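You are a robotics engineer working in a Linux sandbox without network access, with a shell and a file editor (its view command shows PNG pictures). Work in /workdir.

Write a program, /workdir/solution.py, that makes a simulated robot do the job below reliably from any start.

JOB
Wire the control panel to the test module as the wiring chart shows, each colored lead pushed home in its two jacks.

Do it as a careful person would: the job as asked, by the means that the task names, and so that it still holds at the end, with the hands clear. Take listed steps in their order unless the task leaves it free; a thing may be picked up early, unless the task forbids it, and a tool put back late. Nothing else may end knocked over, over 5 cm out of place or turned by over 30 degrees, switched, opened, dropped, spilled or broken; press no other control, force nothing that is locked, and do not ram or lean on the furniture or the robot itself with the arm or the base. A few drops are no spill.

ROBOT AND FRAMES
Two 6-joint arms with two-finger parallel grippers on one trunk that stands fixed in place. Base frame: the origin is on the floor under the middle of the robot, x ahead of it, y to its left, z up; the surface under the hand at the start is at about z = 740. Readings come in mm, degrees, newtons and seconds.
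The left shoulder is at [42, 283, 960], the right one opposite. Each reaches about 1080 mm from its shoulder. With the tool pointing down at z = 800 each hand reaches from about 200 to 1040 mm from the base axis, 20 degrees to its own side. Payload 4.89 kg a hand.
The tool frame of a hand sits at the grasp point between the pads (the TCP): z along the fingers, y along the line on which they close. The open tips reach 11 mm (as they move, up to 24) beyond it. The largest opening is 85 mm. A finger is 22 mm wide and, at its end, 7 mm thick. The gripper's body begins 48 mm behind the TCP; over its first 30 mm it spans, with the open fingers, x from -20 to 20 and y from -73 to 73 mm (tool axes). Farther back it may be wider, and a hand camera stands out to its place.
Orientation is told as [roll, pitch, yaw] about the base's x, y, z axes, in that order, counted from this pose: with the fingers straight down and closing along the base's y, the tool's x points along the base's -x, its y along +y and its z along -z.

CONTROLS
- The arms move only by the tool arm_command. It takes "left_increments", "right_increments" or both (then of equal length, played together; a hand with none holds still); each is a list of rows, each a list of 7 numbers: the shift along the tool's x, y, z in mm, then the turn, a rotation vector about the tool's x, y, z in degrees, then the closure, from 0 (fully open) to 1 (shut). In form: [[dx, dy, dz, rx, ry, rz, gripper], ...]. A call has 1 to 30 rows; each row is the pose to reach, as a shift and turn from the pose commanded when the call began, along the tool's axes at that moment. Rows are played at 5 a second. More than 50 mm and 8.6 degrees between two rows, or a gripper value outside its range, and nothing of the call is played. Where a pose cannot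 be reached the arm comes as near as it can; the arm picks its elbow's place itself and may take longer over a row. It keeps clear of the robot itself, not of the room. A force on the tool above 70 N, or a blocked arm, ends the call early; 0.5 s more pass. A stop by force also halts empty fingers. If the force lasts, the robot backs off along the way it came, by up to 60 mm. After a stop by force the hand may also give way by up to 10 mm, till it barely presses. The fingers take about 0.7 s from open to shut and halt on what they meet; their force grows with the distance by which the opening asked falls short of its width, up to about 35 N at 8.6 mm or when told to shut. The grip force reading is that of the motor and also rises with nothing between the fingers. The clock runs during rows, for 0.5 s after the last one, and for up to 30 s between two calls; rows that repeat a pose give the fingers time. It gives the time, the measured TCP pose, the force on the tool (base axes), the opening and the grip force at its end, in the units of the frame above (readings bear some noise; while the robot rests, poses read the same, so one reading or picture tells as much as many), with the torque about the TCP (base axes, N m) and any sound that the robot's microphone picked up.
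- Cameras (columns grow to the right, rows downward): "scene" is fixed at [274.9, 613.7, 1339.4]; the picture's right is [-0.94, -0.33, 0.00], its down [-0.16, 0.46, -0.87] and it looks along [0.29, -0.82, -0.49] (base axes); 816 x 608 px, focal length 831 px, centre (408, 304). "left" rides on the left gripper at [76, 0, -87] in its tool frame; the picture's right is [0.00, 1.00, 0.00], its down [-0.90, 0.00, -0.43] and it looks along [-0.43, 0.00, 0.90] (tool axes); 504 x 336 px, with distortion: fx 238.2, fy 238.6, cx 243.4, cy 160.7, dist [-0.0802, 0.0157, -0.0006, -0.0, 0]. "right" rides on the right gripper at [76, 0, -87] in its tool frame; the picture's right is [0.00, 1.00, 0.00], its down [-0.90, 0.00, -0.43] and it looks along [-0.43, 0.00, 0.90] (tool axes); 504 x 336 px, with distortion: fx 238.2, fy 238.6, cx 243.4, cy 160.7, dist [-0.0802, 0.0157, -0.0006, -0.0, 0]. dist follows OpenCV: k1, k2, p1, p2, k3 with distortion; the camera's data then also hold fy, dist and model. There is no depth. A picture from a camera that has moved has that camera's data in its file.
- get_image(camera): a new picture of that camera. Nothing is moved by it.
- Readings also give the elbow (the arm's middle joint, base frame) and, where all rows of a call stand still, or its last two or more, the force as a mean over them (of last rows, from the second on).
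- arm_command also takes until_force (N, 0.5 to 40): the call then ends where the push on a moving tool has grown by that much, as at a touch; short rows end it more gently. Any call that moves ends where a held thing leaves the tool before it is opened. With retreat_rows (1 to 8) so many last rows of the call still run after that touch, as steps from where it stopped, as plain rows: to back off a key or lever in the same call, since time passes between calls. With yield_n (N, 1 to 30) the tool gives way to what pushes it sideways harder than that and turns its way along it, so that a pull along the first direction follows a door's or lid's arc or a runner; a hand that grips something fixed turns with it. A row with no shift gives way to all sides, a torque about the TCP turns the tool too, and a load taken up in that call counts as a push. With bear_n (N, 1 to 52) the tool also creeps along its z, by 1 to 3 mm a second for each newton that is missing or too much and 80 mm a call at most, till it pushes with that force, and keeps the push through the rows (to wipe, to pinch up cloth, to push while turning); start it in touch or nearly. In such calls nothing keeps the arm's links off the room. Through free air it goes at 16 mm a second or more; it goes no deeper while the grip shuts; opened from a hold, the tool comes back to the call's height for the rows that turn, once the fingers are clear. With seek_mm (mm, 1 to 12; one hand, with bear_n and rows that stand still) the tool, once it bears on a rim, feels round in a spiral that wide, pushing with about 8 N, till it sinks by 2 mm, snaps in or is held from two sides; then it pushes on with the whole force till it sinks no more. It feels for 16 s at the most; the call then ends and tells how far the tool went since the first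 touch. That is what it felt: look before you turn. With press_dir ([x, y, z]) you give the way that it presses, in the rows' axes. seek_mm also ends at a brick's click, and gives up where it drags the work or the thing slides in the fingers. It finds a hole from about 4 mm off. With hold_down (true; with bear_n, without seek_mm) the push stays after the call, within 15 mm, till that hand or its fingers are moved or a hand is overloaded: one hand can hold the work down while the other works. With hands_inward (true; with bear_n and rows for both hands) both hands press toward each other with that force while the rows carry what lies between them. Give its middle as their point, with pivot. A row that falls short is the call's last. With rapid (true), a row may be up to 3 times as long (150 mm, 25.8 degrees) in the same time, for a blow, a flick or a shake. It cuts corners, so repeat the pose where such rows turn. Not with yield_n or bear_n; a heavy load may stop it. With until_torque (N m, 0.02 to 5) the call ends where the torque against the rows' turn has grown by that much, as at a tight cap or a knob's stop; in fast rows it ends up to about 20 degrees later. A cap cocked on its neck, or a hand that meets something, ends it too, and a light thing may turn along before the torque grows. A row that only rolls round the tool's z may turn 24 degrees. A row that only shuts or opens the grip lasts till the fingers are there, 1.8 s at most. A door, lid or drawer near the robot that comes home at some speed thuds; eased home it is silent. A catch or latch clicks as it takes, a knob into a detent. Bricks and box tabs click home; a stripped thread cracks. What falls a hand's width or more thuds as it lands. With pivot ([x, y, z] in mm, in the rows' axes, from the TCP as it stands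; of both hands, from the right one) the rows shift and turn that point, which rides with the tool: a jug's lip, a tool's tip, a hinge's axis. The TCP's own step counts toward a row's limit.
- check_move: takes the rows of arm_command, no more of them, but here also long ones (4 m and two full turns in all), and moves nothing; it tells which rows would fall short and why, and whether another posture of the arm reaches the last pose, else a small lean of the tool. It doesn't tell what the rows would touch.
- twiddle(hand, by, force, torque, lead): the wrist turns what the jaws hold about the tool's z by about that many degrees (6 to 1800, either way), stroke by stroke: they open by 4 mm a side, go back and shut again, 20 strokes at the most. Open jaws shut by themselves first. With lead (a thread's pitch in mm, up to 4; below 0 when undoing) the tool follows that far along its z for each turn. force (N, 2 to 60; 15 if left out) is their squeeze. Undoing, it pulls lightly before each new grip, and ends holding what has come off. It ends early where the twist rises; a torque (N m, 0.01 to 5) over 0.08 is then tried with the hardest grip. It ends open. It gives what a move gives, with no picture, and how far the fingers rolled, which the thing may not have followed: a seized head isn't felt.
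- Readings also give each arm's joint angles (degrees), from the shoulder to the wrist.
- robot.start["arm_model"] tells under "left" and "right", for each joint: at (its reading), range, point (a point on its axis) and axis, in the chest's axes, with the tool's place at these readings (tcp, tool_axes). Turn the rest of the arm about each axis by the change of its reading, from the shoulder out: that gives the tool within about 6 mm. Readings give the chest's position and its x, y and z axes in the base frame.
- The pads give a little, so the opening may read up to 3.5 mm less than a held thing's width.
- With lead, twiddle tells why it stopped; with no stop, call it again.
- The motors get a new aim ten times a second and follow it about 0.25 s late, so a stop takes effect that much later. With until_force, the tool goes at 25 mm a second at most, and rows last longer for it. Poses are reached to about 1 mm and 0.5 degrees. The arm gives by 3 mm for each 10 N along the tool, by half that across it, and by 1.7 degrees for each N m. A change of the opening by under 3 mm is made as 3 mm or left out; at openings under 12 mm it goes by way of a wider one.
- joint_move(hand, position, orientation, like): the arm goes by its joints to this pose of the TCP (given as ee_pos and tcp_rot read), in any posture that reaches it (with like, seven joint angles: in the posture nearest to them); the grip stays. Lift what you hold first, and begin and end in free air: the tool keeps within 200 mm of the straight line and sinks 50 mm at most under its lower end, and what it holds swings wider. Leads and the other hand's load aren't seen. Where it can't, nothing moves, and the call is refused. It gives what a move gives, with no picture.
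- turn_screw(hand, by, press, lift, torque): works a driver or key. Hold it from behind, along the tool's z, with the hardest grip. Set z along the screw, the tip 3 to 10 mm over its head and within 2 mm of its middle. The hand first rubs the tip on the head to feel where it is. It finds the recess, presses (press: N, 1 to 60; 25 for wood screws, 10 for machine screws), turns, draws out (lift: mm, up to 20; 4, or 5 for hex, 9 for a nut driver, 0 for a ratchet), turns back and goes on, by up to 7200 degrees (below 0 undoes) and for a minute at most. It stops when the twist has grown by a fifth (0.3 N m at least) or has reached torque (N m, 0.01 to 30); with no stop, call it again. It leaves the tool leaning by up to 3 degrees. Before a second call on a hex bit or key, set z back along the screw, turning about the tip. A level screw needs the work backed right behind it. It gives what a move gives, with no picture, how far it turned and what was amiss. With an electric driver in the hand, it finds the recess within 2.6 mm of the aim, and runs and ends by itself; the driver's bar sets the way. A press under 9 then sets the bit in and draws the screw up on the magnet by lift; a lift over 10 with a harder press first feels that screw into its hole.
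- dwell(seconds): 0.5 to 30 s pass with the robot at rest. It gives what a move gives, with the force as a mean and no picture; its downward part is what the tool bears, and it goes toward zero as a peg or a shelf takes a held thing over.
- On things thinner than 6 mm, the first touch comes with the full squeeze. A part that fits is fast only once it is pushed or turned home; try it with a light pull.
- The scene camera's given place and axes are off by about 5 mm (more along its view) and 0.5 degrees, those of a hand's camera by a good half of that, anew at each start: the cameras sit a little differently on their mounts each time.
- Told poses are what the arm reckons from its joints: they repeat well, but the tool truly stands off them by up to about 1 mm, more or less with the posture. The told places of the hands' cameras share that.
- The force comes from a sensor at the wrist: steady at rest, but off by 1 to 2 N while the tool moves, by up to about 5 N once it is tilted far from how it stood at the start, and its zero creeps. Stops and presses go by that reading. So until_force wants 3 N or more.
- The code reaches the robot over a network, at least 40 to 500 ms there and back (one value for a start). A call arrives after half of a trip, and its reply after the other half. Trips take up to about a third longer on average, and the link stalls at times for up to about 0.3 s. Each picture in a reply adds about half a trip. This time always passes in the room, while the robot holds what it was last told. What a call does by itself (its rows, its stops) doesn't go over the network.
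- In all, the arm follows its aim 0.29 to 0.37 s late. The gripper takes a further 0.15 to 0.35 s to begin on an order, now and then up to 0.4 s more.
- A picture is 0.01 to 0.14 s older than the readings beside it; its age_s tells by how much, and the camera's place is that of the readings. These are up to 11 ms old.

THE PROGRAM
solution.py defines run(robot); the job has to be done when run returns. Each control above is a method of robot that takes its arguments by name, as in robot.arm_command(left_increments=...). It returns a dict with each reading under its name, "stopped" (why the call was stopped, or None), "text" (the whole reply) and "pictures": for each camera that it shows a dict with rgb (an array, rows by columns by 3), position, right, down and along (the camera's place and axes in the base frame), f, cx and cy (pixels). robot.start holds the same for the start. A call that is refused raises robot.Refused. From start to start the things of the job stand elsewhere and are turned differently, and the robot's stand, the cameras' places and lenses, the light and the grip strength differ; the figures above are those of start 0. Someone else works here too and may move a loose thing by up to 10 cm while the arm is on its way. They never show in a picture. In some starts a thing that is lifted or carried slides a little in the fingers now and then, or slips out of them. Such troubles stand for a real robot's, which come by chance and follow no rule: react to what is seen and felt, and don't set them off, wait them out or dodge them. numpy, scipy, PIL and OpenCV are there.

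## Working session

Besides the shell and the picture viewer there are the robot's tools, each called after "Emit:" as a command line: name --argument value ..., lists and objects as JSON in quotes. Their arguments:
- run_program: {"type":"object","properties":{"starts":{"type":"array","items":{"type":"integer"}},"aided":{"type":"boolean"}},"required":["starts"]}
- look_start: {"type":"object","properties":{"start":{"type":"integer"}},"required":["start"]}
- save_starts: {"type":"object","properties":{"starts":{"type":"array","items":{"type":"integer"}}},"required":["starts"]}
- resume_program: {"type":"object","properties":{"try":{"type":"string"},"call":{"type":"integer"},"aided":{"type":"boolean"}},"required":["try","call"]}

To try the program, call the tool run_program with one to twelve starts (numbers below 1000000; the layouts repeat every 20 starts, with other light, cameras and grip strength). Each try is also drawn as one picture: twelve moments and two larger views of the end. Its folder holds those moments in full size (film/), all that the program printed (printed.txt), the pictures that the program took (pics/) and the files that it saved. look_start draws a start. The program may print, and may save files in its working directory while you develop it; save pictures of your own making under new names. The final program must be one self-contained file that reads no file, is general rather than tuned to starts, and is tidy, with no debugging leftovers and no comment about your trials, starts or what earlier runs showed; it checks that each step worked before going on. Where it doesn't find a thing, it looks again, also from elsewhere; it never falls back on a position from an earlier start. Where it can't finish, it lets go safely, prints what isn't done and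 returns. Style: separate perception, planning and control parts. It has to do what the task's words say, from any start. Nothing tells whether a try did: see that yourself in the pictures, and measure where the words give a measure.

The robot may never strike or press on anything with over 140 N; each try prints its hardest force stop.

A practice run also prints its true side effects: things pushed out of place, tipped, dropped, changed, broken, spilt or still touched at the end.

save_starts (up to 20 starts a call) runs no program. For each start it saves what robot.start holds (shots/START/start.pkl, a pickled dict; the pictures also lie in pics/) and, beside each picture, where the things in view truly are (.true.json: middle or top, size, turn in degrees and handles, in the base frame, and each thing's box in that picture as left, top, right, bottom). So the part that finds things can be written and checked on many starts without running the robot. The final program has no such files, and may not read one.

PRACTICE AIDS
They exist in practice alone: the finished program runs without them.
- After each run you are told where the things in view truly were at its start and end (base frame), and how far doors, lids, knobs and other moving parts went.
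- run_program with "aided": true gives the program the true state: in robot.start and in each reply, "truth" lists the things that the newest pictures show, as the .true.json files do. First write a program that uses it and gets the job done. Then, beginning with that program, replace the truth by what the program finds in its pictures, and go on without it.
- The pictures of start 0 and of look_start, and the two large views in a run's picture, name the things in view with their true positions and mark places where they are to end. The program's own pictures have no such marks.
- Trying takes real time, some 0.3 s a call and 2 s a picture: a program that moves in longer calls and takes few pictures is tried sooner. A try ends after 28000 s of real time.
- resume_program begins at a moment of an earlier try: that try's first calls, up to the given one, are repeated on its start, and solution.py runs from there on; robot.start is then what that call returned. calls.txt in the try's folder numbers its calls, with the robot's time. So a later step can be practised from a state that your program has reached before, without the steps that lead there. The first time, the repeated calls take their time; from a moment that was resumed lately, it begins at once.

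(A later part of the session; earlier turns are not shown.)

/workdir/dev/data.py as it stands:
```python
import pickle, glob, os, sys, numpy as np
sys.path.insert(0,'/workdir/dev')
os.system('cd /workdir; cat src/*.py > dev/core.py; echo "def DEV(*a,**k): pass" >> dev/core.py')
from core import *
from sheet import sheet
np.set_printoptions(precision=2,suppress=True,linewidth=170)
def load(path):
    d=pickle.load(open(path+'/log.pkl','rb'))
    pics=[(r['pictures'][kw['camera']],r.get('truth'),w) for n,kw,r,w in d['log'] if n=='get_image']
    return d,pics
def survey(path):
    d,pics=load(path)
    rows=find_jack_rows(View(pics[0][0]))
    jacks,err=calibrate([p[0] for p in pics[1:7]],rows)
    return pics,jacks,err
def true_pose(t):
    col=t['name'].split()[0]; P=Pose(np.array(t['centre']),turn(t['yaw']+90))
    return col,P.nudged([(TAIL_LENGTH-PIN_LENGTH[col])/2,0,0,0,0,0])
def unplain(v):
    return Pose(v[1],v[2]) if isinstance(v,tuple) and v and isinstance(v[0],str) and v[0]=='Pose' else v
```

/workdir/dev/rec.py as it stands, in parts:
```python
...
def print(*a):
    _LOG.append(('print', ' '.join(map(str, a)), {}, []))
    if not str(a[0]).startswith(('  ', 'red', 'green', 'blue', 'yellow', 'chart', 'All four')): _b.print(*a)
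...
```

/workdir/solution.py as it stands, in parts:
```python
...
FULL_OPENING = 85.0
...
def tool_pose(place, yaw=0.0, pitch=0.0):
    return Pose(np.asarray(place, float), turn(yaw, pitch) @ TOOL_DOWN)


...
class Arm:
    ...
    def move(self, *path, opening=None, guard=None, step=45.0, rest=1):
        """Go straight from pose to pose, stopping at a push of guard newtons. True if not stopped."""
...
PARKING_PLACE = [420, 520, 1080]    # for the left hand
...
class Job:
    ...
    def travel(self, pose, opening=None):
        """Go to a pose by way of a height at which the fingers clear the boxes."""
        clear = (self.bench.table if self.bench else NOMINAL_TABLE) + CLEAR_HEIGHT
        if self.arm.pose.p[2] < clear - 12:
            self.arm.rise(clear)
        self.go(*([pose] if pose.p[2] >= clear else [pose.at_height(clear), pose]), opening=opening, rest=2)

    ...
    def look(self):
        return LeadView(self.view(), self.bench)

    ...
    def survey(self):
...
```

```bash
cd /workdir; cat runs/012_start11/printed.txt | head -120; cat dev/show.py; cat dev/ov.py; cat dev/rec.py; cat dev/vh.py; cat dev/vt.py
```

```text
Not done: these plugs aren't home: blue, yellow
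seated 8 failures 104 2809.3
cpu 428.3
"""one line per odd attempt. usage: show.py RUNGLOB [all]"""
import pickle,sys,glob,re
def num(s): return [float(v) for v in re.findall(r'-?\d+\.?\d*',s.replace('np.float64',''))]
for path in sorted(glob.glob('/workdir/runs/'+sys.argv[1]+('*' if 'start' not in sys.argv[1] else ''))):
    d=pickle.load(open(path+'/log.pkl','rb')); n=0; rows=[]; order=[]
    for l in d['log']:
        if l[0]=='get_image': n+=1
        if l[0]=='arm_command' and rows:
            h=l[2].get('heard')
            if h and h!='snap': rows[-1][1]+=f' <{h}@{[w for w in l[3] if w not in("play","move","<genexpr>")][0]}>'; rows[-1][0]=True
            if 'out of reach' in l[2]['text']: rows[-1][1]+=' <reach>'; rows[-1][0]=True
        if l[0]!='print': continue
        t=l[1]
        if t.startswith(('red','green','blue','yellow')):
            v=num(t); rows.append([False,f"{n} {t[0]}{int(v[0])} ({v[1]:.0f},{v[2]:.0f},{v[4]:.0f}°)"]); order.append(f"{t[0]}{int(v[0])}")
        elif not rows: continue
        elif t.startswith('  grasp'):
            v=num(t); rows[-1][1]+=f' G{n}:'+','.join(f'{a:g}' for a in v[:6]); rows[-1][0]|=v[4]>20
        elif t.startswith('  held'):
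            v=num(t); odd=abs(v[0])>2.6 or abs(v[4])>10 or v[6]<0.85
            if odd: rows[-1][1]+=f' H{n}:x{v[0]:g} p{v[4]:g} f{v[6]:g} w{v[9]:g}'; rows[-1][0]=True
        elif t.startswith('  push'):
            v=num(t); odd=abs(v[1])>2.2 or abs(v[2])>1.5 or abs(v[3])>1.5 or 'True' not in t
            if odd: rows[-1][1]+=f" P{v[0]:g}>{v[1]:g},{v[2]:g},{v[3]:g} {'snap' if 'True' in t else 'silent'}"; rows[-1][0]=True
        elif t.startswith(('seated','All four')): pass
        else: rows[-1][1]+=' !'+t.replace('Setback: ','').replace('the ','').strip()[:44]; rows[-1][0]=True
    print('==',path[14:],' '.join(order))
    last=None
    for odd,t in rows:
        key=re.sub(r'[-\d.]+','',t)
        if (odd or len(sys.argv)>2) and key!=last: print('  ',t)
        last=key
"""overviews with modelled cord courses: ov.py run cols [first last]"""
from vh import *
import sys
d,pics,b,err=setup(glob.glob('/workdir/runs/'+sys.argv[1])[0])
ks=[k for k,p in enumerate(pics) if 'find_tasks' in p[2] and 'find_tasks' not in pics[k-1][2]]
if len(sys.argv)>3: ks=ks[int(sys.argv[3]):int(sys.argv[4])]
ims=[]
for k in ks:
    v=View(pics[k][0],err); im=(np.clip(v.rgb/255,0,1)**0.8*255).astype(np.uint8).copy()
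    T=[true_pose(t) for t in pics[k][1] if t['name'].endswith('plug')]
    for c in COLOURS:
        P=[p for cc,p in T if cc==c]
        if len(P)<2: continue
        q=cord_course(*P); s=np.linspace(0,1,len(q)); z=742+36*(np.clip(1-s/0.45,0,1)*(P[0].p[2]>770)+np.clip(1-(1-s)/0.45,0,1)*(P[1].p[2]>770))
        for u in v.project(np.c_[q,z])[::2]: cv2.circle(im,tuple(np.round(u).astype(int)),0,(0,0,0),1)
    ims.append(im[:190,60:-60])
sheet(ims,int(sys.argv[2]),'z.png',1.1,[k+1 for k in ks])


# ---- development recorder (not part of the final program)
import pickle as _pickle, time as _time, sys as _sys, builtins as _b
_inner_run = run
_LOG = []
def _plain(v):
    if isinstance(v, Pose): return ('Pose', v.p, v.R)
    if hasattr(v, '__dataclass_fields__'): return {k: _plain(getattr(v, k)) for k in v.__dataclass_fields__}
    return v
def DEV(tag, **kw):
    _LOG.append(('DEV', tag, {k: _plain(v) for k, v in kw.items()}, []))
def print(*a):
    _LOG.append(('print', ' '.join(map(str, a)), {}, []))
    if not str(a[0]).startswith(('  ', 'red', 'green', 'blue', 'yellow', 'chart', 'All four')): _b.print(*a)
class _Rec:
    def __init__(s, robot):
        s._r = robot; s.start = robot.start; s.Refused = robot.Refused
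    def __getattr__(s, name):
        f = getattr(s._r, name)
        def call(**kw):
            fr = _sys._getframe(1); where = []
            while fr is not None and len(where) < 8 and fr.f_code.co_name != 'run':
                where.append(fr.f_code.co_name); fr = fr.f_back
            r = f(**kw)
            _LOG.append((name, kw, r, where))
            return r
        return call
def run(robot):
    del _LOG[:]
    try:
        _inner_run(_Rec(robot))
    finally:
        _pickle.dump(dict(start=robot.start, log=_LOG), open('log.pkl', 'wb'))
        _b.print('cpu', round(_time.process_time(), 1))
from data import *
def setup(path):
    d,pics=load(path)
    rows=find_jack_rows(View(pics[0][0]))
    jacks,err=calibrate([p[0] for p in pics[1:7]],rows)
    b=Bench(jacks); b.tint=table_colour(View(pics[7][0],err),b.front)
    return d,pics,b,err
def events(d,tag):
    n=0
    for l in d['log']:
        if l[0]=='get_image': n+=1
        if l[0]=='DEV' and l[1]==tag: yield n,{k:unplain(v) for k,v in l[2].items()}
def zoom(view,pose,maps=None,half=45,s=4):
    c=view.project(pose.to_world([-4,0,0])).astype(int); x0,y0=max(c[0]-half,0),max(c[1]-half,0)
    im=(np.clip(view.rgb/255,0,1)**0.6*255).astype(np.uint8) if maps is None else np.dstack([(maps*255).astype(np.uint8)]*3)
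    im=cv2.resize(im[y0:y0+2*half,x0:x0+2*half],None,fx=s,fy=s,interpolation=cv2.INTER_CUBIC)
    for pts in (BODY_POINTS,TAIL_POINTS):
        q=(view.project(pose.to_world(pts))-[x0,y0]+0.5)*s-0.5
        cv2.polylines(im,[cv2.convexHull(q.astype(np.int32))],True,(255,0,255),1)
    return im
if __name__=='__main__':
    d,pics,b,err=setup('/workdir/runs/006_start1')
    ims=[];ims2=[];ims3=[]
    for n,e in list(events(d,'held'))[:5]:
        look=LeadView(View(pics[n-1][0],err),b); P=e['tool']*e['held']
        ims.append(zoom(look.view,P)); ims2.append(zoom(look.view,P,look.maps[e['task']['colour']]))
    for n,e in list(events(d,'take'))[:5]:
        look=LeadView(View(pics[n-3][0],err),b); P=level(e['plug'])
        ims3.append(zoom(look.view,P,half=30,s=6))
    sheet(ims+ims2+ims3,5,'z.png')
"""usage: vt.py run picture_numbers(after 3 views)... : shows the take events"""
from data import *
def cordplot(ev,size=336):
    plug=level(unplain(ev['plug'])); c=ev['cords']; g=ev['grasp']
    im=np.full((size,230,3),255,np.uint8); s=2.0
    def px(x,y): return (int(115+y*s),int(185+x*s))
    L=plug.to_local(c)
    for (x,y,z),zz in sorted(zip(L.tolist(),c[:,2]),key=lambda t:t[1]):
        col=cv2.applyColorMap(np.uint8([[np.clip((zz-740)*10,0,255)]]),cv2.COLORMAP_JET)[0,0][::-1]
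        cv2.circle(im,px(x,y),2,tuple(int(v) for v in col),-1)
    cv2.rectangle(im,px(-13,-6.5),px(13,6.5),(0,0,0),1); cv2.line(im,px(-24,0),px(26,0),(0,0,0),1)
    if g:
        for at,col in ((g['landing'],(255,0,255)),(g['place'],(0,0,0))):
            for sg in (-1,1): cv2.rectangle(im,px(at-11,sg*g['opening']/2),px(at+11,sg*(g['opening']/2+8)),col,1)
    return im
if __name__=='__main__':
    path=glob.glob('/workdir/runs/'+sys.argv[1])[0]; want=[int(a) for a in sys.argv[2:]]
    d,pics=load(path); n=0; rows=[]
    for l in d['log']:
        if l[0]=='get_image': n+=1
        if l[0]=='DEV' and l[1]=='take' and n in want:
            ims=[pics[k][0]['rgb'][:,60:-60] for k in (n-3,n-1,n,min(n+1,len(pics)-1))]
            rows.append(np.hstack(ims[:2]+[cordplot(l[2])]+ims[2:]))
    cv2.imwrite('z.png',np.vstack(rows)[:,:,::-1])
```

```bash
cd /workdir; python dev/show.py 012_start11 all | head -40; cd dev; python ov.py 012_start11 3 0 9 && echo ok
```

```text
== 012_start11 y2 y7 g4 g1 r0 r5 r0 r0 r0 r5 r5 r5 b6 b3 b3 r0 r0 r0 r0 r5 r5 r5 r5 y7 y2 y2 y2 y2 r0 r0 r0 r0 r5 r0 g4 g4 r0 y2 y2 b3 b3 b3 b3 r0 b6 b6 y7 r5
   10 y2 (589,47,-21°) G13:-5,-5,26,1.5,0,4
   26 g4 (542,197,19°) G29:-5,-5,26,1.5,0,4
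   46 r0 (591,93,57°) G49:-5,-5,26,1.5,133,4 !unplug 2 <pop@withdraw> !another plug had to come out first
   56 r5 (593,87,51°) G59:-5,-5,26,5,4,4 !descent stopped [-0.3  0.7  3.2] !fingers came down on something
   66 r0 (594,87,51°) G69:-5,-5,26,1.5,135,4 !width 18.5 !fingers don't hold plug alone
   99 r5 (581,67,38°) G102:-1,-1,19,1.5,5.9,4 !descent stopped [0.  0.4 7.3] !fingers came down on something
   109 r5 (580,65,35°) G112:-9,-9,26,1.7,4,27 <thud@grip> !width 5.2 !fingers don't hold plug alone
   120 r5 (589,80,-84°) G123:27,-5,19,5.5,72.1,33 !unplug 7 <pop@withdraw> !another plug had to come out first
   130 b6 (515,-153,-19°) G133:-5,-5,26,1.5,0,4
   140 b3 (538,-99,-35°) G143:-25,-5,26,5,17.5,60 H145:x-7.6 p-6.3 f0.95 w12.7 !plug has slid in fingers
   150 b3 (544,105,13°) G153:-17,-5,26,2.2,7.5,36
   161 r0 (587,95,79°) G164:-49,-49,26,1.5,396.8,60 !unplug 3 <pop@withdraw> !another plug had to come out first
   189 r0 (590,76,-1°) G192:-17,-9,26,6.5,103.2,41 !descent stopped [-0.6  0.6  6.2] !fingers came down on something
   199 r5 (540,60,-172°) <reach> G202:-17,-9,26,7.6,92.9,37 <reach> <reach> <reach> <reach> !width 0.0 !fingers don't hold plug alone
   210 r5 (542,60,-172°) G213:-25,-9,26,1.5,29.6,40 !plug had to be laid straight first
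   221 r5 (585,98,24°) G224:-33,-9,19,1.5,266.2,60 !descent stopped [ 0.5 -0.7 14.4] !fingers came down on something
   231 r5 (585,98,24°) G234:-29,-9,19,1.5,274.1,60 !descent stopped [-0.7 -0.3 13.7] !fingers came down on something
   241 y7 (565,-125,-31°) G244:-5,-5,26,1.5,0,4
   253 y2 (590,112,18°) G256:19,-1,19,5,161.4,36 !descent stopped [1.  0.6 3.6] !fingers came down on something
   263 y2 (590,112,19°) G266:19,-1,19,5,164.4,36 !descent stopped [0.8 0.5 4.1] !fingers came down on something
   293 r0 (588,101,22°) G296:-29,-9,19,1.5,224.3,60 !unplug 7 <pop@withdraw> !another plug had to come out first
   303 r0 (499,56,144°) <reach> <reach> !plug isn't where it was seen
   313 r0 (588,101,22°) G316:-29,-9,19,1.5,220.5,60 !descent stopped [ 0.5  0.4 12. ] !fingers came down on something
   323 r0 (542,87,-173°) G326:-5,-5,26,1.7,0,8 !plug had to be laid straight first <reach>
   334 r5 (573,54,36°) G337:-5,-5,26,1.5,0,4 !unsure {5: 1.9}
   347 r0 (599,84,57°) G350:-57,-13,19,1.5,130.5,60 !width 2.9 !fingers don't hold plug alone
   355 g4 (618,-60,40°) G358:-29,-29,19,18.5,147,60 !unplug 5 <pop@withdraw> !another plug had to come out first
   360 g4 (578,-78,-23°) G363:-41,-5,19,3,28.9,45 H365:x2.8 p-3.8 f0.93 w12.7 !again 8.8 !again 8.6
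   367 r0 (626,92,35°) G370:-61,-61,19,1.5,219.8,60 !descent stopped [0.1 0.1 2.5] !plug had to be drawn into open first
   373 y2 (560,59,28°) G376:15,-5,26,1.5,8.4,4 H378:x-5.2 p4.8 f0.94 w12.7 !plug has slid in fingers
   380 y2 (588,127,13°) G383:-5,-5,26,4.6,0,4
   387 b3 (558,111,31°) G390:-41,-5,19,2.8,22.2,60 H392:x6.5 p-25.5 f0.84 w13.3 !plug has slid in fingers
   394 b3 (552,107,0°) G397:-21,-5,26,5.1,8.6,41 !width 17.7 !fingers don't hold plug alone
   400 b3 (556,107,1°) G403:-29,-29,19,6.7,8.2,42 !plug had to be drawn into open first
   406 b3 (534,121,33°) G409:-5,-5,26,3.1,0,4 H411:x-1.1 p-7.5 f0.83 w13.3 !again 3.8 !again 3.7
   414 r0 (593,33,17°) G417:-5,-5,19,2.4,1,4 !again 3.8 !again 3.7 P9.1>2.4,-0.1,-0 snap
   422 b6 (619,-69,-34°) G425:-29,-29,26,1.5,41.1,4 !plug had to be drawn into open first
   428 b6 (591,-51,-34°) G431:-5,-5,26,1.5,0,4
   436 y7 (562,-80,-57°) G439:-9,-9,26,1.7,44,43
ok
```

View /workdir/dev/z.png

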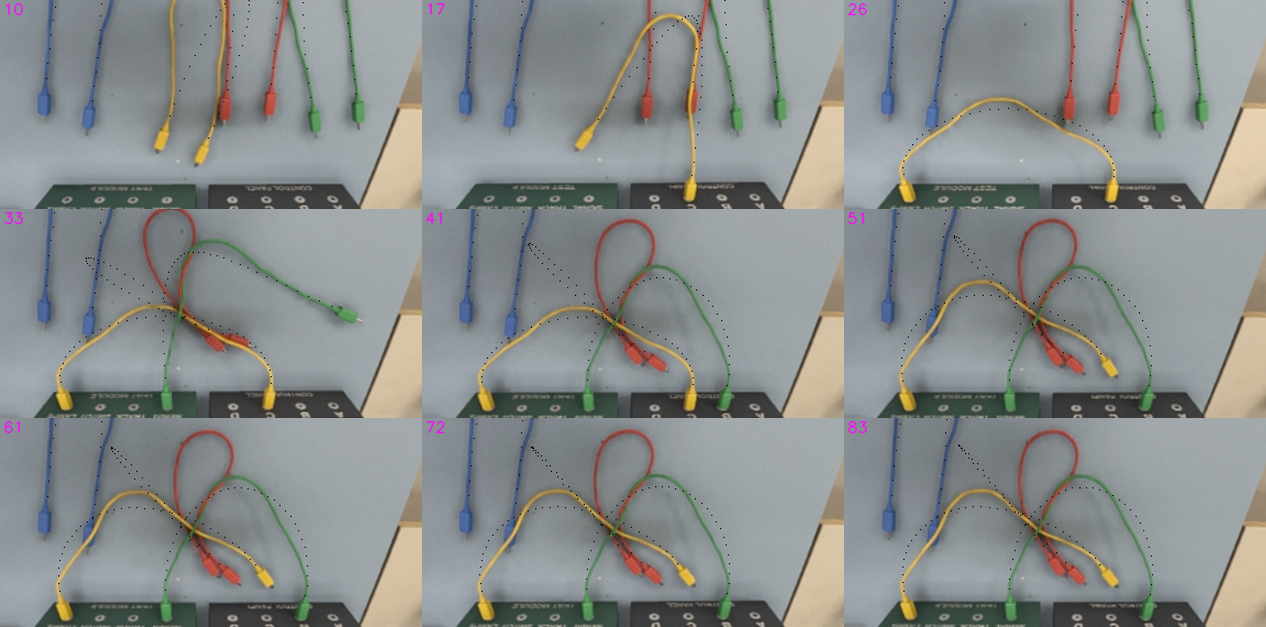

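```bash
cd /workdir/dev; cat data.py top.py t4.py ed.py; python - <<'E'
from vh import *
d,pics=load('/workdir/runs/005_start11')
for k,p in enumerate(pics[:13]): print(k,np.round(p[0]['position']),np.round(p[0]['along'],2),p[2][:3])
E
```

```text
import pickle, glob, os, sys, numpy as np
sys.path.insert(0,'/workdir/dev')
os.system('cd /workdir; cat src/*.py > dev/core.py; echo "def DEV(*a,**k): pass" >> dev/core.py')
from core import *
from sheet import sheet
np.set_printoptions(precision=2,suppress=True,linewidth=170)
def load(path):
    d=pickle.load(open(path+'/log.pkl','rb'))
    pics=[(r['pictures'][kw['camera']],r.get('truth'),w) for n,kw,r,w in d['log'] if n=='get_image']
    return d,pics
def survey(path):
    d,pics=load(path)
    rows=find_jack_rows(View(pics[0][0]))
    jacks,err=calibrate([p[0] for p in pics[1:7]],rows)
    return pics,jacks,err
def true_pose(t):
    col=t['name'].split()[0]; P=Pose(np.array(t['centre']),turn(t['yaw']+90))
    return col,P.nudged([(TAIL_LENGTH-PIN_LENGTH[col])/2,0,0,0,0,0])
def unplain(v):
    return Pose(v[1],v[2]) if isinstance(v,tuple) and v and isinstance(v[0],str) and v[0]=='Pose' else v
"""rectified top views: top.py cols scale run:n,n ..."""
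from vh import *
import sys
def top(view,b,scale=1.0):
    g=plane_grid(b.front.to_world([-155,0,-36]),-b.front.R[:,1],-b.front.R[:,0],290,175,1/scale)
    return (np.clip(view.sample(view.rgb,g)/255,0,1)**0.8*255).astype(np.uint8)
if __name__=='__main__':
    ims=[];tags=[]
    for a in sys.argv[3:]:
        r,ks=a.split(':'); d,pics,b,err=setup(glob.glob('/workdir/runs/'+r)[0])
        for k in ks.split(','): ims.append(top(View(pics[int(k)-1][0],err),b,float(sys.argv[2]))); tags.append(r[4:]+' '+k)
    sheet(ims,int(sys.argv[1]),'z.png',1.0,tags)
"""offline smoke test of planner on a logged run"""
from vh import *
import time
d,pics,b,err=setup('/workdir/runs/010_start2')
W=dict(red=(0,5),yellow=(2,7),green=(1,4),blue=(3,6))
for n,seated in ((10,set()),(16,{0}),(31,{0})):
    look=LeadView(View(pics[n-1][0],err),b); tasks=[]
    for c in COLOURS:
        free=[j for j in W[c] if j not in seated]
        F=sorted(find_plugs(look,b,c,[j for j in W[c] if j in seated]),key=lambda f:f.doubt)[:len(free)]
        tasks+=assign_jacks(b,c,[f.pose for f in F],free)
    t0=time.time(); order=[]; s=set(seated); T=list(tasks)
    while T:
        t=next_task(b,W,s,T,[0]*8); order.append(t.colour[0]+str(t.jack)); s.add(t.jack); T=[u for u in T if u is not t]
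    print(n,order,round(time.time()-t0,1))
for n,e in list(events(d,'take'))[:12]:
    looks=[LeadView(View(pics[k][0],err),b) for k in range(n-3,n)]; c=e['task']['colour']
    p=refind_plug(looks,b,c,e['plug'],[j for j in W[c] if j in e['seated']])
    if p is None: print(n,'none'); continue
    cords,cols=map_cords(looks,b,c,p)
    g=plan_grasp(b,p,cords,cols==c,e['loose'],fixed_points(b,e['seated']),lambda p:True,False)
    print(n,c,g,retreat_before_lift(p,c,cords,cols==c,g),worst_hindrance(b,W,e['seated'],Task(c,p,0),cords,cols))
looks=[LeadView(View(pics[k][0],err),b) for k in range(68,71)]
print(refind_plug(looks,b,'red',Pose(np.array([661,-13,746.]),turn(-28)),[0]))
def edit(p,*pairs):
    p='/workdir/src/'+p; s=open(p).read()
    for a,b in pairs:
        if isinstance(a,tuple):
            i=s.index(a[0]); j=s.index(a[1],i) if a[1] else len(s); s=s[:i]+b+s[j:]
        else:
            assert s.count(a)==1,(p,a,s.count(a)); s=s.replace(a,b)
    open(p,'w').write(s)
0 [376.   0. 977.] [ 0.91  0.   -0.41] ['picture', 'look']
1 [540. 221. 954.] [ 0.46 -0.22 -0.86] ['picture', 'look']
2 [495. 162. 856.] [ 0.91 -0.   -0.42] ['picture', 'look']
3 [519.  94. 919.] [ 0.65  0.3  -0.7 ] ['picture', 'look']
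4 [541. -18. 954.] [ 0.46 -0.21 -0.86] ['picture', 'look']
5 [497. -78. 857.] [ 0.91  0.01 -0.42] ['picture', 'look']
6 [ 521. -146.  919.] [ 0.64  0.31 -0.7 ] ['picture', 'look']
7 [552.  42. 997.] [ 0.99  0.   -0.13] ['picture', 'look']
8 [ 418.   41. 1069.] [ 0.55  0.   -0.83] ['picture', 'look']
9 [ 418.   41. 1069.] [ 0.55  0.   -0.83] []
10 [528. 192. 942.] [ 0.41  0.14 -0.9 ] ['picture', 'look']
11 [467. 171. 903.] [ 0.41  0.14 -0.9 ] ['picture', 'look']
12 [508.  79. 942.] [ 0.43 -0.01 -0.9 ] ['picture', 'look']
```

```bash
cd /workdir; cat src/*.py > solution.py; cat >> solution.py <<'E'
def run(robot):
    job = Job(robot)
    job.idle_arm.move(tool_pose(PARKING_PLACE))
    job.survey()
    for offset in ([-140, 0, 215], [-335, 0, 215]):
        job.travel(job.bench.front * tool_pose(offset, 0, -8), FULL_OPENING)
        job.look()
E
cat dev/rec.py >> solution.py
```

```text
(no output)
```

Emit:
run_program --starts '[20,22,26,29,30,31,33,34,37,38]' --aided true

```text
start 20: the program ran to its end; ended at 46 s after 23 calls; force stops 0; side effects: none; picture: runs/013_start20/film.png
truly, at the start (base frame, mm): green lead middle [475.0, 45.0, 743.0]; green plug middle [589.0, 73.0, 746.0], turned -91.0 degrees; green plug middle [588.0, 15.0, 746.0], turned -91.0 degrees; red lead middle [422.0, -38.0, 744.0]; red plug middle [535.0, -14.0, 746.0], turned -93.0 degrees; red plug middle [532.0, -73.0, 747.0], turned -92.0 degrees; yellow lead middle [471.0, -101.0, 743.0]; yellow plug middle [581.0, -136.0, 746.0], turned -122.0 degrees; yellow plug middle [550.0, -185.0, 746.0], turned -122.0 degrees; blue lead middle [467.0, -275.0, 743.0]; blue plug middle [585.0, -275.0, 746.0], turned -104.0 degrees; blue plug middle [571.0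, -331.0, 746.0], turned -104.0 degrees; new decoder middle [560.0, -455.0, 755.0], turned -90.0 degrees; antistatic pad middle [560.0, -455.0, 746.0], turned -90.0 degrees; scrap tray middle [455.0, -455.0, 751.0], turned -90.0 degrees; stone abutment middle [650.0, 285.0, 770.0], turned -90.0 degrees
truly, at the end (base frame, mm): green lead middle [475.0, 45.0, 743.0]; green plug middle [589.0, 73.0, 746.0], turned -91.0 degrees; green plug middle [588.0, 15.0, 746.0], turned -91.0 degrees; red lead middle [422.0, -38.0, 744.0]; red plug middle [535.0, -14.0, 746.0], turned -93.0 degrees; red plug middle [532.0, -73.0, 747.0], turned -92.0 degrees; yellow lead middle [471.0, -101.0, 743.0]; yellow plug middle [581.0, -136.0, 746.0], turned -122.0 degrees; yellow plug middle [550.0, -185.0, 746.0], turned -122.0 degrees; blue lead middle [467.0, -275.0, 743.0]; blue plug middle [585.0, -275.0, 746.0], turned -104.0 degrees; blue plug middle [571.0, -331.0, 746.0], turned -104.0 degrees; bridge track middle [585.0, 455.0, 745.0], turned -90.0 degrees; girder span middle [647.0, 500.0, 750.0], turned -90.0 degrees; track signal middle [585.0, 320.0, 781.0], turned -180.0 degrees; girder span middle [647.0, 620.0, 750.0], turned -90.0 degrees
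cpu 6.1

start 22: the program ran to its end; ended at 37 s after 23 calls; force stops 0; side effects: none; picture: runs/013_start22/film.png
truly, at the start (base frame, mm): green lead middle [461.0, 189.0, 743.0]; green plug middle [574.0, 223.0, 746.0], turned -87.0 degrees; green plug middle [576.0, 165.0, 746.0], turned -87.0 degrees; red lead middle [515.0, 41.0, 744.0]; red plug middle [612.0, 109.0, 746.0], turned -68.0 degrees; red plug middle [627.0, 53.0, 746.0], turned -68.0 degrees; yellow lead middle [497.0, -28.0, 743.0]; yellow plug middle [601.0, 4.0, 746.0], turned -90.0 degrees; yellow plug middle [616.0, -44.0, 746.0], turned -88.0 degrees; blue lead middle [527.0, -99.0, 743.0]; blue plug middle [643.0, -83.0, 746.0], turned -96.0 degrees; blue plug middle [637.0, -141.0, 746.0], turned -96.0 degrees; new decoder middle [610.0, -305.0, 755.0], turned -90.0 degrees; antistatic pad middle [610.0, -305.0, 746.0], turned -90.0 degrees; stone abutment middle [700.0, 435.0, 770.0], turned -90.0 degrees; track signal middle [635.0, 470.0, 781.0], turned 180.0 degrees
truly, at the end (base frame, mm): green lead middle [461.0, 189.0, 743.0]; green plug middle [574.0, 223.0, 746.0], turned -87.0 degrees; green plug middle [576.0, 165.0, 746.0], turned -87.0 degrees; red lead middle [515.0, 41.0, 744.0]; red plug middle [612.0, 109.0, 746.0], turned -68.0 degrees; red plug middle [627.0, 53.0, 746.0], turned -68.0 degrees; yellow lead middle [497.0, -28.0, 743.0]; yellow plug middle [601.0, 4.0, 746.0], turned -90.0 degrees; yellow plug middle [616.0, -44.0, 746.0], turned -88.0 degrees; blue lead middle [527.0, -99.0, 743.0]; blue plug middle [643.0, -83.0, 746.0], turned -96.0 degrees; blue plug middle [637.0, -141.0, 746.0], turned -96.0 degrees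; track signal middle [635.0, 470.0, 781.0], turned 180.0 degrees; bridge track middle [635.0, 605.0, 745.0], turned -90.0 degrees; stone abutment middle [700.0, 435.0, 770.0], turned -90.0 degrees; girder span middle [697.0, 530.0, 750.0], turned -90.0 degrees
cpu 6.3

start 26: the program ran to its end; ended at 34 s after 23 calls; force stops 0; side effects: none; picture: runs/013_start26/film.png
truly, at the start (base frame, mm): green lead middle [483.0, 188.0, 743.0]; green plug middle [581.0, 254.0, 746.0], turned -70.0 degrees; green plug middle [600.0, 199.0, 746.0], turned -70.0 degrees; red lead middle [538.0, 79.0, 744.0]; red plug middle [642.0, 119.0, 746.0], turned -83.0 degrees; red plug middle [649.0, 61.0, 746.0], turned -83.0 degrees; yellow lead middle [456.0, 87.0, 743.0]; yellow plug middle [568.0, 111.0, 746.0], turned -92.0 degrees; yellow plug middle [566.0, 53.0, 746.0], turned -92.0 degrees; blue lead middle [418.0, -117.0, 742.0]; blue plug middle [534.0, -102.0, 746.0], turned -97.0 degrees; blue plug middle [527.0, -159.0, 746.0], turned -97.0 degrees; new decoder middle [610.0, -305.0, 755.0], turned -90.0 degrees; track signal middle [635.0, 470.0, 781.0], turned 180.0 degrees; antistatic pad middle [610.0, -305.0, 746.0], turned -90.0 degrees; stone abutment middle [700.0, 435.0, 770.0], turned -90.0 degrees
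truly, at the end (base frame, mm): green lead middle [483.0, 188.0, 743.0]; green plug middle [581.0, 254.0, 746.0], turned -70.0 degrees; green plug middle [600.0, 199.0, 746.0], turned -70.0 degrees; red lead middle [538.0, 79.0, 744.0]; red plug middle [642.0, 119.0, 746.0], turned -83.0 degrees; red plug middle [649.0, 61.0, 746.0], turned -83.0 degrees; yellow lead middle [456.0, 87.0, 743.0]; yellow plug middle [568.0, 111.0, 746.0], turned -92.0 degrees; yellow plug middle [566.0, 53.0, 746.0], turned -92.0 degrees; blue lead middle [418.0, -117.0, 742.0]; blue plug middle [534.0, -102.0, 746.0], turned -97.0 degrees; blue plug middle [527.0, -159.0, 746.0], turned -97.0 degrees; track signal middle [635.0, 470.0, 781.0], turned 180.0 degrees; bridge track middle [635.0, 605.0, 745.0], turned -90.0 degrees; stone abutment middle [700.0, 435.0, 770.0], turned -90.0 degrees; girder span middle [697.0, 530.0, 750.0], turned -90.0 degrees
cpu 6.2

start 29: the program ran to its end; ended at 34 s after 23 calls; force stops 0; side effects: none; picture: runs/013_start29/film.png
truly, at the start (base frame, mm): green lead middle [533.0, 256.0, 743.0]; green plug middle [650.0, 259.0, 746.0], turned -103.0 degrees; green plug middle [637.0, 203.0, 746.0], turned -103.0 degrees; red lead middle [500.0, 86.0, 743.0]; red plug middle [591.0, 154.0, 746.0], turned -67.0 degrees; red plug middle [616.0, 100.0, 746.0], turned -73.0 degrees; yellow lead middle [520.0, 48.0, 744.0]; yellow plug middle [626.0, 6.0, 746.0], turned -129.0 degrees; yellow plug middle [593.0, -44.0, 746.0], turned -124.0 degrees; blue lead middle [418.0, -177.0, 742.0]; blue plug middle [487.0, -83.0, 746.0], turned -50.0 degrees; blue plug middle [524.0, -127.0, 746.0], turned -50.0 degrees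; track signal middle [635.0, 470.0, 781.0], turned -180.0 degrees; stone abutment middle [700.0, 435.0, 770.0], turned -90.0 degrees; new decoder middle [610.0, -305.0, 755.0], turned -90.0 degrees; scrap tray middle [505.0, -305.0, 751.0], turned -90.0 degrees
truly, at the end (base frame, mm): green lead middle [533.0, 256.0, 743.0]; green plug middle [650.0, 259.0, 746.0], turned -103.0 degrees; green plug middle [637.0, 203.0, 746.0], turned -103.0 degrees; red lead middle [500.0, 86.0, 743.0]; red plug middle [591.0, 154.0, 746.0], turned -67.0 degrees; red plug middle [616.0, 100.0, 746.0], turned -73.0 degrees; yellow lead middle [520.0, 48.0, 744.0]; yellow plug middle [626.0, 6.0, 746.0], turned -129.0 degrees; yellow plug middle [593.0, -44.0, 746.0], turned -124.0 degrees; blue lead middle [418.0, -177.0, 742.0]; blue plug middle [487.0, -83.0, 746.0], turned -50.0 degrees; blue plug middle [524.0, -127.0, 746.0], turned -50.0 degrees; track signal middle [635.0, 470.0, 781.0], turned -180.0 degrees; bridge track middle [635.0, 605.0, 745.0], turned -90.0 degrees; stone abutment middle [700.0, 435.0, 770.0], turned -90.0 degrees; girder span middle [697.0, 530.0, 750.0], turned -90.0 degrees
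cpu 5.4

start 30: the program ran to its end; ended at 43 s after 23 calls; force stops 0; side effects: none; picture: runs/013_start30/film.png
truly, at the start (base frame, mm): green lead middle [472.0, 58.0, 743.0]; green plug middle [577.0, 110.0, 746.0], turned -78.0 degrees; green plug middle [589.0, 54.0, 746.0], turned -78.0 degrees; red lead middle [534.0, -16.0, 743.0]; red plug middle [649.0, -7.0, 746.0], turned -100.0 degrees; red plug middle [639.0, -64.0, 746.0], turned -100.0 degrees; yellow lead middle [539.0, -187.0, 743.0]; yellow plug middle [651.0, -167.0, 746.0], turned -91.0 degrees; yellow plug middle [650.0, -225.0, 746.0], turned -91.0 degrees; blue lead middle [416.0, -226.0, 742.0]; blue plug middle [533.0, -229.0, 746.0], turned -106.0 degrees; blue plug middle [518.0, -285.0, 746.0], turned -106.0 degrees; track signal middle [635.0, 320.0, 781.0], turned -180.0 degrees; stone abutment middle [700.0, 285.0, 770.0], turned -90.0 degrees; new decoder middle [610.0, -455.0, 755.0], turned -90.0 degrees; scrap tray middle [505.0, -455.0, 751.0], turned -90.0 degrees
truly, at the end (base frame, mm): green lead middle [472.0, 58.0, 743.0]; green plug middle [577.0, 110.0, 746.0], turned -78.0 degrees; green plug middle [589.0, 54.0, 746.0], turned -78.0 degrees; red lead middle [534.0, -16.0, 743.0]; red plug middle [649.0, -7.0, 746.0], turned -100.0 degrees; red plug middle [639.0, -64.0, 746.0], turned -100.0 degrees; yellow lead middle [539.0, -187.0, 743.0]; yellow plug middle [651.0, -167.0, 746.0], turned -91.0 degrees; yellow plug middle [650.0, -225.0, 746.0], turned -91.0 degrees; blue lead middle [416.0, -226.0, 742.0]; blue plug middle [533.0, -229.0, 746.0], turned -106.0 degrees; blue plug middle [518.0, -285.0, 746.0], turned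 -106.0 degrees; bridge track middle [635.0, 455.0, 745.0], turned -90.0 degrees; track signal middle [635.0, 320.0, 781.0], turned -180.0 degrees; girder span middle [697.0, 500.0, 750.0], turned -90.0 degrees; girder span middle [697.0, 620.0, 750.0], turned -90.0 degrees
cpu 6.2

start 31: the program ran to its end; ended at 41 s after 23 calls; force stops 0; side effects: none; picture: runs/013_start31/film.png
truly, at the start (base frame, mm): green lead middle [431.0, 184.0, 744.0]; green plug middle [530.0, 253.0, 746.0], turned -70.0 degrees; green plug middle [544.0, 197.0, 746.0], turned -71.0 degrees; red lead middle [411.0, 107.0, 744.0]; red plug middle [519.0, 133.0, 746.0], turned -90.0 degrees; red plug middle [525.0, 78.0, 746.0], turned -92.0 degrees; yellow lead middle [470.0, 43.0, 743.0]; yellow plug middle [589.0, 48.0, 746.0], turned -112.0 degrees; yellow plug middle [567.0, -6.0, 746.0], turned -112.0 degrees; blue lead middle [421.0, -89.0, 743.0]; blue plug middle [538.0, -100.0, 746.0], turned -110.0 degrees; blue plug middle [518.0, -155.0, 746.0], turned -110.0 degrees; short stone pier middle [740.0, 425.0, 774.0], turned -90.0 degrees; stone abutment middle [650.0, 435.0, 770.0], turned -90.0 degrees; new decoder middle [560.0, -305.0, 755.0], turned -90.0 degrees; track signal middle [585.0, 470.0, 781.0], turned 180.0 degrees
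truly, at the end (base frame, mm): green lead middle [431.0, 184.0, 744.0]; green plug middle [530.0, 253.0, 746.0], turned -70.0 degrees; green plug middle [544.0, 197.0, 746.0], turned -71.0 degrees; red lead middle [411.0, 107.0, 744.0]; red plug middle [519.0, 133.0, 746.0], turned -90.0 degrees; red plug middle [525.0, 78.0, 746.0], turned -92.0 degrees; yellow lead middle [470.0, 43.0, 743.0]; yellow plug middle [589.0, 48.0, 746.0], turned -112.0 degrees; yellow plug middle [567.0, -6.0, 746.0], turned -112.0 degrees; blue lead middle [421.0, -89.0, 743.0]; blue plug middle [538.0, -100.0, 746.0], turned -110.0 degrees; blue plug middle [518.0, -155.0, 746.0], turned -110.0 degrees; track signal middle [585.0, 470.0, 781.0], turned 180.0 degrees; bridge track middle [585.0, 605.0, 745.0], turned -90.0 degrees; stone abutment middle [650.0, 435.0, 770.0], turned -90.0 degrees; girder span middle [647.0, 530.0, 750.0], turned -90.0 degrees
cpu 6.2

start 33: the program ran to its end; ended at 38 s after 23 calls; force stops 0; side effects: none; picture: runs/013_start33/film.png
truly, at the start (base frame, mm): green lead middle [497.0, 97.0, 744.0]; green plug middle [601.0, 157.0, 746.0], turned -72.0 degrees; green plug middle [610.0, 106.0, 746.0], turned -72.0 degrees; red lead middle [534.0, 34.0, 744.0]; red plug middle [647.0, 59.0, 746.0], turned -86.0 degrees; red plug middle [644.0, 3.0, 746.0], turned -92.0 degrees; yellow lead middle [535.0, -86.0, 743.0]; yellow plug middle [646.0, -54.0, 746.0], turned -89.0 degrees; yellow plug middle [647.0, -112.0, 746.0], turned -89.0 degrees; blue lead middle [502.0, -172.0, 743.0]; blue plug middle [619.0, -178.0, 746.0], turned -107.0 degrees; blue plug middle [602.0, -233.0, 746.0], turned -107.0 degrees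; new decoder middle [610.0, -405.0, 755.0], turned -90.0 degrees; antistatic pad middle [610.0, -405.0, 746.0], turned -90.0 degrees; locomotive shell middle [630.0, -570.0, 819.0], turned -90.0 degrees; scrap tray middle [505.0, -405.0, 751.0], turned -90.0 degrees
truly, at the end (base frame, mm): green lead middle [497.0, 97.0, 744.0]; green plug middle [601.0, 157.0, 746.0], turned -72.0 degrees; green plug middle [610.0, 106.0, 746.0], turned -72.0 degrees; red lead middle [534.0, 34.0, 744.0]; red plug middle [647.0, 59.0, 746.0], turned -86.0 degrees; red plug middle [644.0, 3.0, 746.0], turned -92.0 degrees; yellow lead middle [535.0, -86.0, 743.0]; yellow plug middle [646.0, -54.0, 746.0], turned -89.0 degrees; yellow plug middle [647.0, -112.0, 746.0], turned -89.0 degrees; blue lead middle [502.0, -172.0, 743.0]; blue plug middle [619.0, -178.0, 746.0], turned -107.0 degrees; blue plug middle [602.0, -233.0, 746.0], turned -107.0 degrees; bridge track middle [635.0, 505.0, 745.0], turned -90.0 degrees; track signal middle [635.0, 370.0, 781.0], turned 180.0 degrees; girder span middle [697.0, 550.0, 750.0], turned -90.0 degrees; girder span middle [697.0, 430.0, 750.0], turned -90.0 degrees
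cpu 6.2

start 34: the program ran to its end; ended at 36 s after 23 calls; force stops 0; side effects: none; picture: runs/013_start34/film.png
truly, at the start (base frame, mm): green lead middle [432.0, 205.0, 743.0]; green plug middle [546.0, 233.0, 746.0], turned -90.0 degrees; green plug middle [546.0, 175.0, 746.0], turned -90.0 degrees; red lead middle [461.0, 94.0, 743.0]; red plug middle [571.0, 128.0, 746.0], turned -87.0 degrees; red plug middle [574.0, 71.0, 746.0], turned -87.0 degrees; yellow lead middle [434.0, -35.0, 744.0]; yellow plug middle [534.0, 25.0, 746.0], turned -73.0 degrees; yellow plug middle [548.0, -30.0, 746.0], turned -78.0 degrees; blue lead middle [385.0, -107.0, 744.0]; blue plug middle [502.0, -97.0, 746.0], turned -96.0 degrees; blue plug middle [494.0, -151.0, 746.0], turned -99.0 degrees; new decoder middle [560.0, -305.0, 755.0], turned -90.0 degrees; antistatic pad middle [560.0, -305.0, 746.0], turned -90.0 degrees; locomotive shell middle [580.0, -470.0, 819.0], turned -90.0 degrees; wiring chart middle [865.0, 25.0, 885.0], turned -93.0 degrees
truly, at the end (base frame, mm): green lead middle [432.0, 205.0, 743.0]; green plug middle [546.0, 233.0, 746.0], turned -90.0 degrees; green plug middle [546.0, 175.0, 746.0], turned -90.0 degrees; red lead middle [461.0, 94.0, 743.0]; red plug middle [571.0, 128.0, 746.0], turned -87.0 degrees; red plug middle [574.0, 71.0, 746.0], turned -87.0 degrees; yellow lead middle [434.0, -35.0, 744.0]; yellow plug middle [534.0, 25.0, 746.0], turned -73.0 degrees; yellow plug middle [548.0, -30.0, 746.0], turned -78.0 degrees; blue lead middle [385.0, -107.0, 744.0]; blue plug middle [502.0, -97.0, 746.0], turned -96.0 degrees; blue plug middle [494.0, -151.0, 746.0], turned -99.0 degrees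; track signal middle [585.0, 470.0, 781.0], turned 180.0 degrees; bridge track middle [585.0, 605.0, 745.0], turned -90.0 degrees; stone abutment middle [650.0, 435.0, 770.0], turned -90.0 degrees; girder span middle [647.0, 530.0, 750.0], turned -90.0 degrees
cpu 6.1

start 37: the program ran to its end; ended at 35 s after 23 calls; force stops 0; side effects: none; picture: runs/013_start37/film.png
truly, at the start (base frame, mm): green lead middle [448.0, 155.0, 743.0]; green plug middle [563.0, 177.0, 746.0], turned -93.0 degrees; green plug middle [559.0, 119.0, 746.0], turned -93.0 degrees; red lead middle [445.0, 65.0, 743.0]; red plug middle [559.0, 84.0, 746.0], turned -95.0 degrees; red plug middle [553.0, 26.0, 746.0], turned -95.0 degrees; yellow lead middle [467.0, -154.0, 743.0]; yellow plug middle [543.0, -68.0, 746.0], turned -56.0 degrees; yellow plug middle [576.0, -116.0, 746.0], turned -56.0 degrees; blue lead middle [418.0, -218.0, 744.0]; blue plug middle [533.0, -194.0, 747.0], turned -92.0 degrees; blue plug middle [531.0, -252.0, 746.0], turned -92.0 degrees; new decoder middle [560.0, -355.0, 755.0], turned -90.0 degrees; locomotive shell middle [580.0, -520.0, 819.0], turned -90.0 degrees; antistatic pad middle [560.0, -355.0, 746.0], turned -90.0 degrees; scrap tray middle [455.0, -355.0, 751.0], turned -90.0 degrees
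truly, at the end (base frame, mm): green lead middle [448.0, 155.0, 743.0]; green plug middle [563.0, 177.0, 746.0], turned -93.0 degrees; green plug middle [559.0, 119.0, 746.0], turned -93.0 degrees; red lead middle [445.0, 65.0, 743.0]; red plug middle [559.0, 84.0, 746.0], turned -95.0 degrees; red plug middle [553.0, 26.0, 746.0], turned -95.0 degrees; yellow lead middle [467.0, -154.0, 743.0]; yellow plug middle [543.0, -68.0, 746.0], turned -56.0 degrees; yellow plug middle [576.0, -116.0, 746.0], turned -56.0 degrees; blue lead middle [418.0, -218.0, 744.0]; blue plug middle [533.0, -194.0, 747.0], turned -92.0 degrees; blue plug middle [531.0, -252.0, 746.0], turned -92.0 degrees; track signal middle [585.0, 420.0, 781.0], turned 180.0 degrees; bridge track middle [585.0, 555.0, 745.0], turned -90.0 degrees; girder span middle [647.0, 480.0, 750.0], turned -90.0 degrees; girder span middle [647.0, 600.0, 750.0], turned -90.0 degrees
cpu 5.7

start 38: the program ran to its end; ended at 40 s after 23 calls; force stops 0; side effects: none; picture: runs/013_start38/film.png
truly, at the start (base frame, mm): green lead middle [454.0, 269.0, 743.0]; green plug middle [571.0, 276.0, 746.0], turned -101.0 degrees; green plug middle [560.0, 219.0, 746.0], turned -101.0 degrees; red lead middle [479.0, 87.0, 743.0]; red plug middle [556.0, 171.0, 746.0], turned -55.0 degrees; red plug middle [590.0, 123.0, 746.0], turned -55.0 degrees; yellow lead middle [398.0, -42.0, 743.0]; yellow plug middle [479.0, 41.0, 746.0], turned -59.0 degrees; yellow plug middle [509.0, -8.0, 746.0], turned -59.0 degrees; blue lead middle [419.0, -185.0, 743.0]; blue plug middle [528.0, -141.0, 746.0], turned -82.0 degrees; blue plug middle [536.0, -198.0, 746.0], turned -82.0 degrees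; stone abutment middle [650.0, 435.0, 770.0], turned -90.0 degrees; track signal middle [585.0, 470.0, 781.0], turned 180.0 degrees; new decoder middle [560.0, -305.0, 755.0], turned -90.0 degrees; short stone pier middle [740.0, 425.0, 774.0], turned -90.0 degrees
truly, at the end (base frame, mm): green lead middle [454.0, 269.0, 743.0]; green plug middle [571.0, 276.0, 746.0], turned -101.0 degrees; green plug middle [560.0, 219.0, 746.0], turned -101.0 degrees; red lead middle [479.0, 87.0, 743.0]; red plug middle [556.0, 171.0, 746.0], turned -55.0 degrees; red plug middle [590.0, 123.0, 746.0], turned -55.0 degrees; yellow lead middle [398.0, -42.0, 743.0]; yellow plug middle [479.0, 41.0, 746.0], turned -59.0 degrees; yellow plug middle [509.0, -8.0, 746.0], turned -59.0 degrees; blue lead middle [419.0, -185.0, 743.0]; blue plug middle [528.0, -141.0, 746.0], turned -82.0 degrees; blue plug middle [536.0, -198.0, 746.0], turned -82.0 degrees; track signal middle [585.0, 470.0, 781.0], turned 180.0 degrees; bridge track middle [585.0, 605.0, 745.0], turned -90.0 degrees; stone abutment middle [650.0, 435.0, 770.0], turned -90.0 degrees; girder span middle [647.0, 530.0, 750.0], turned -90.0 degrees
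cpu 6.2
```

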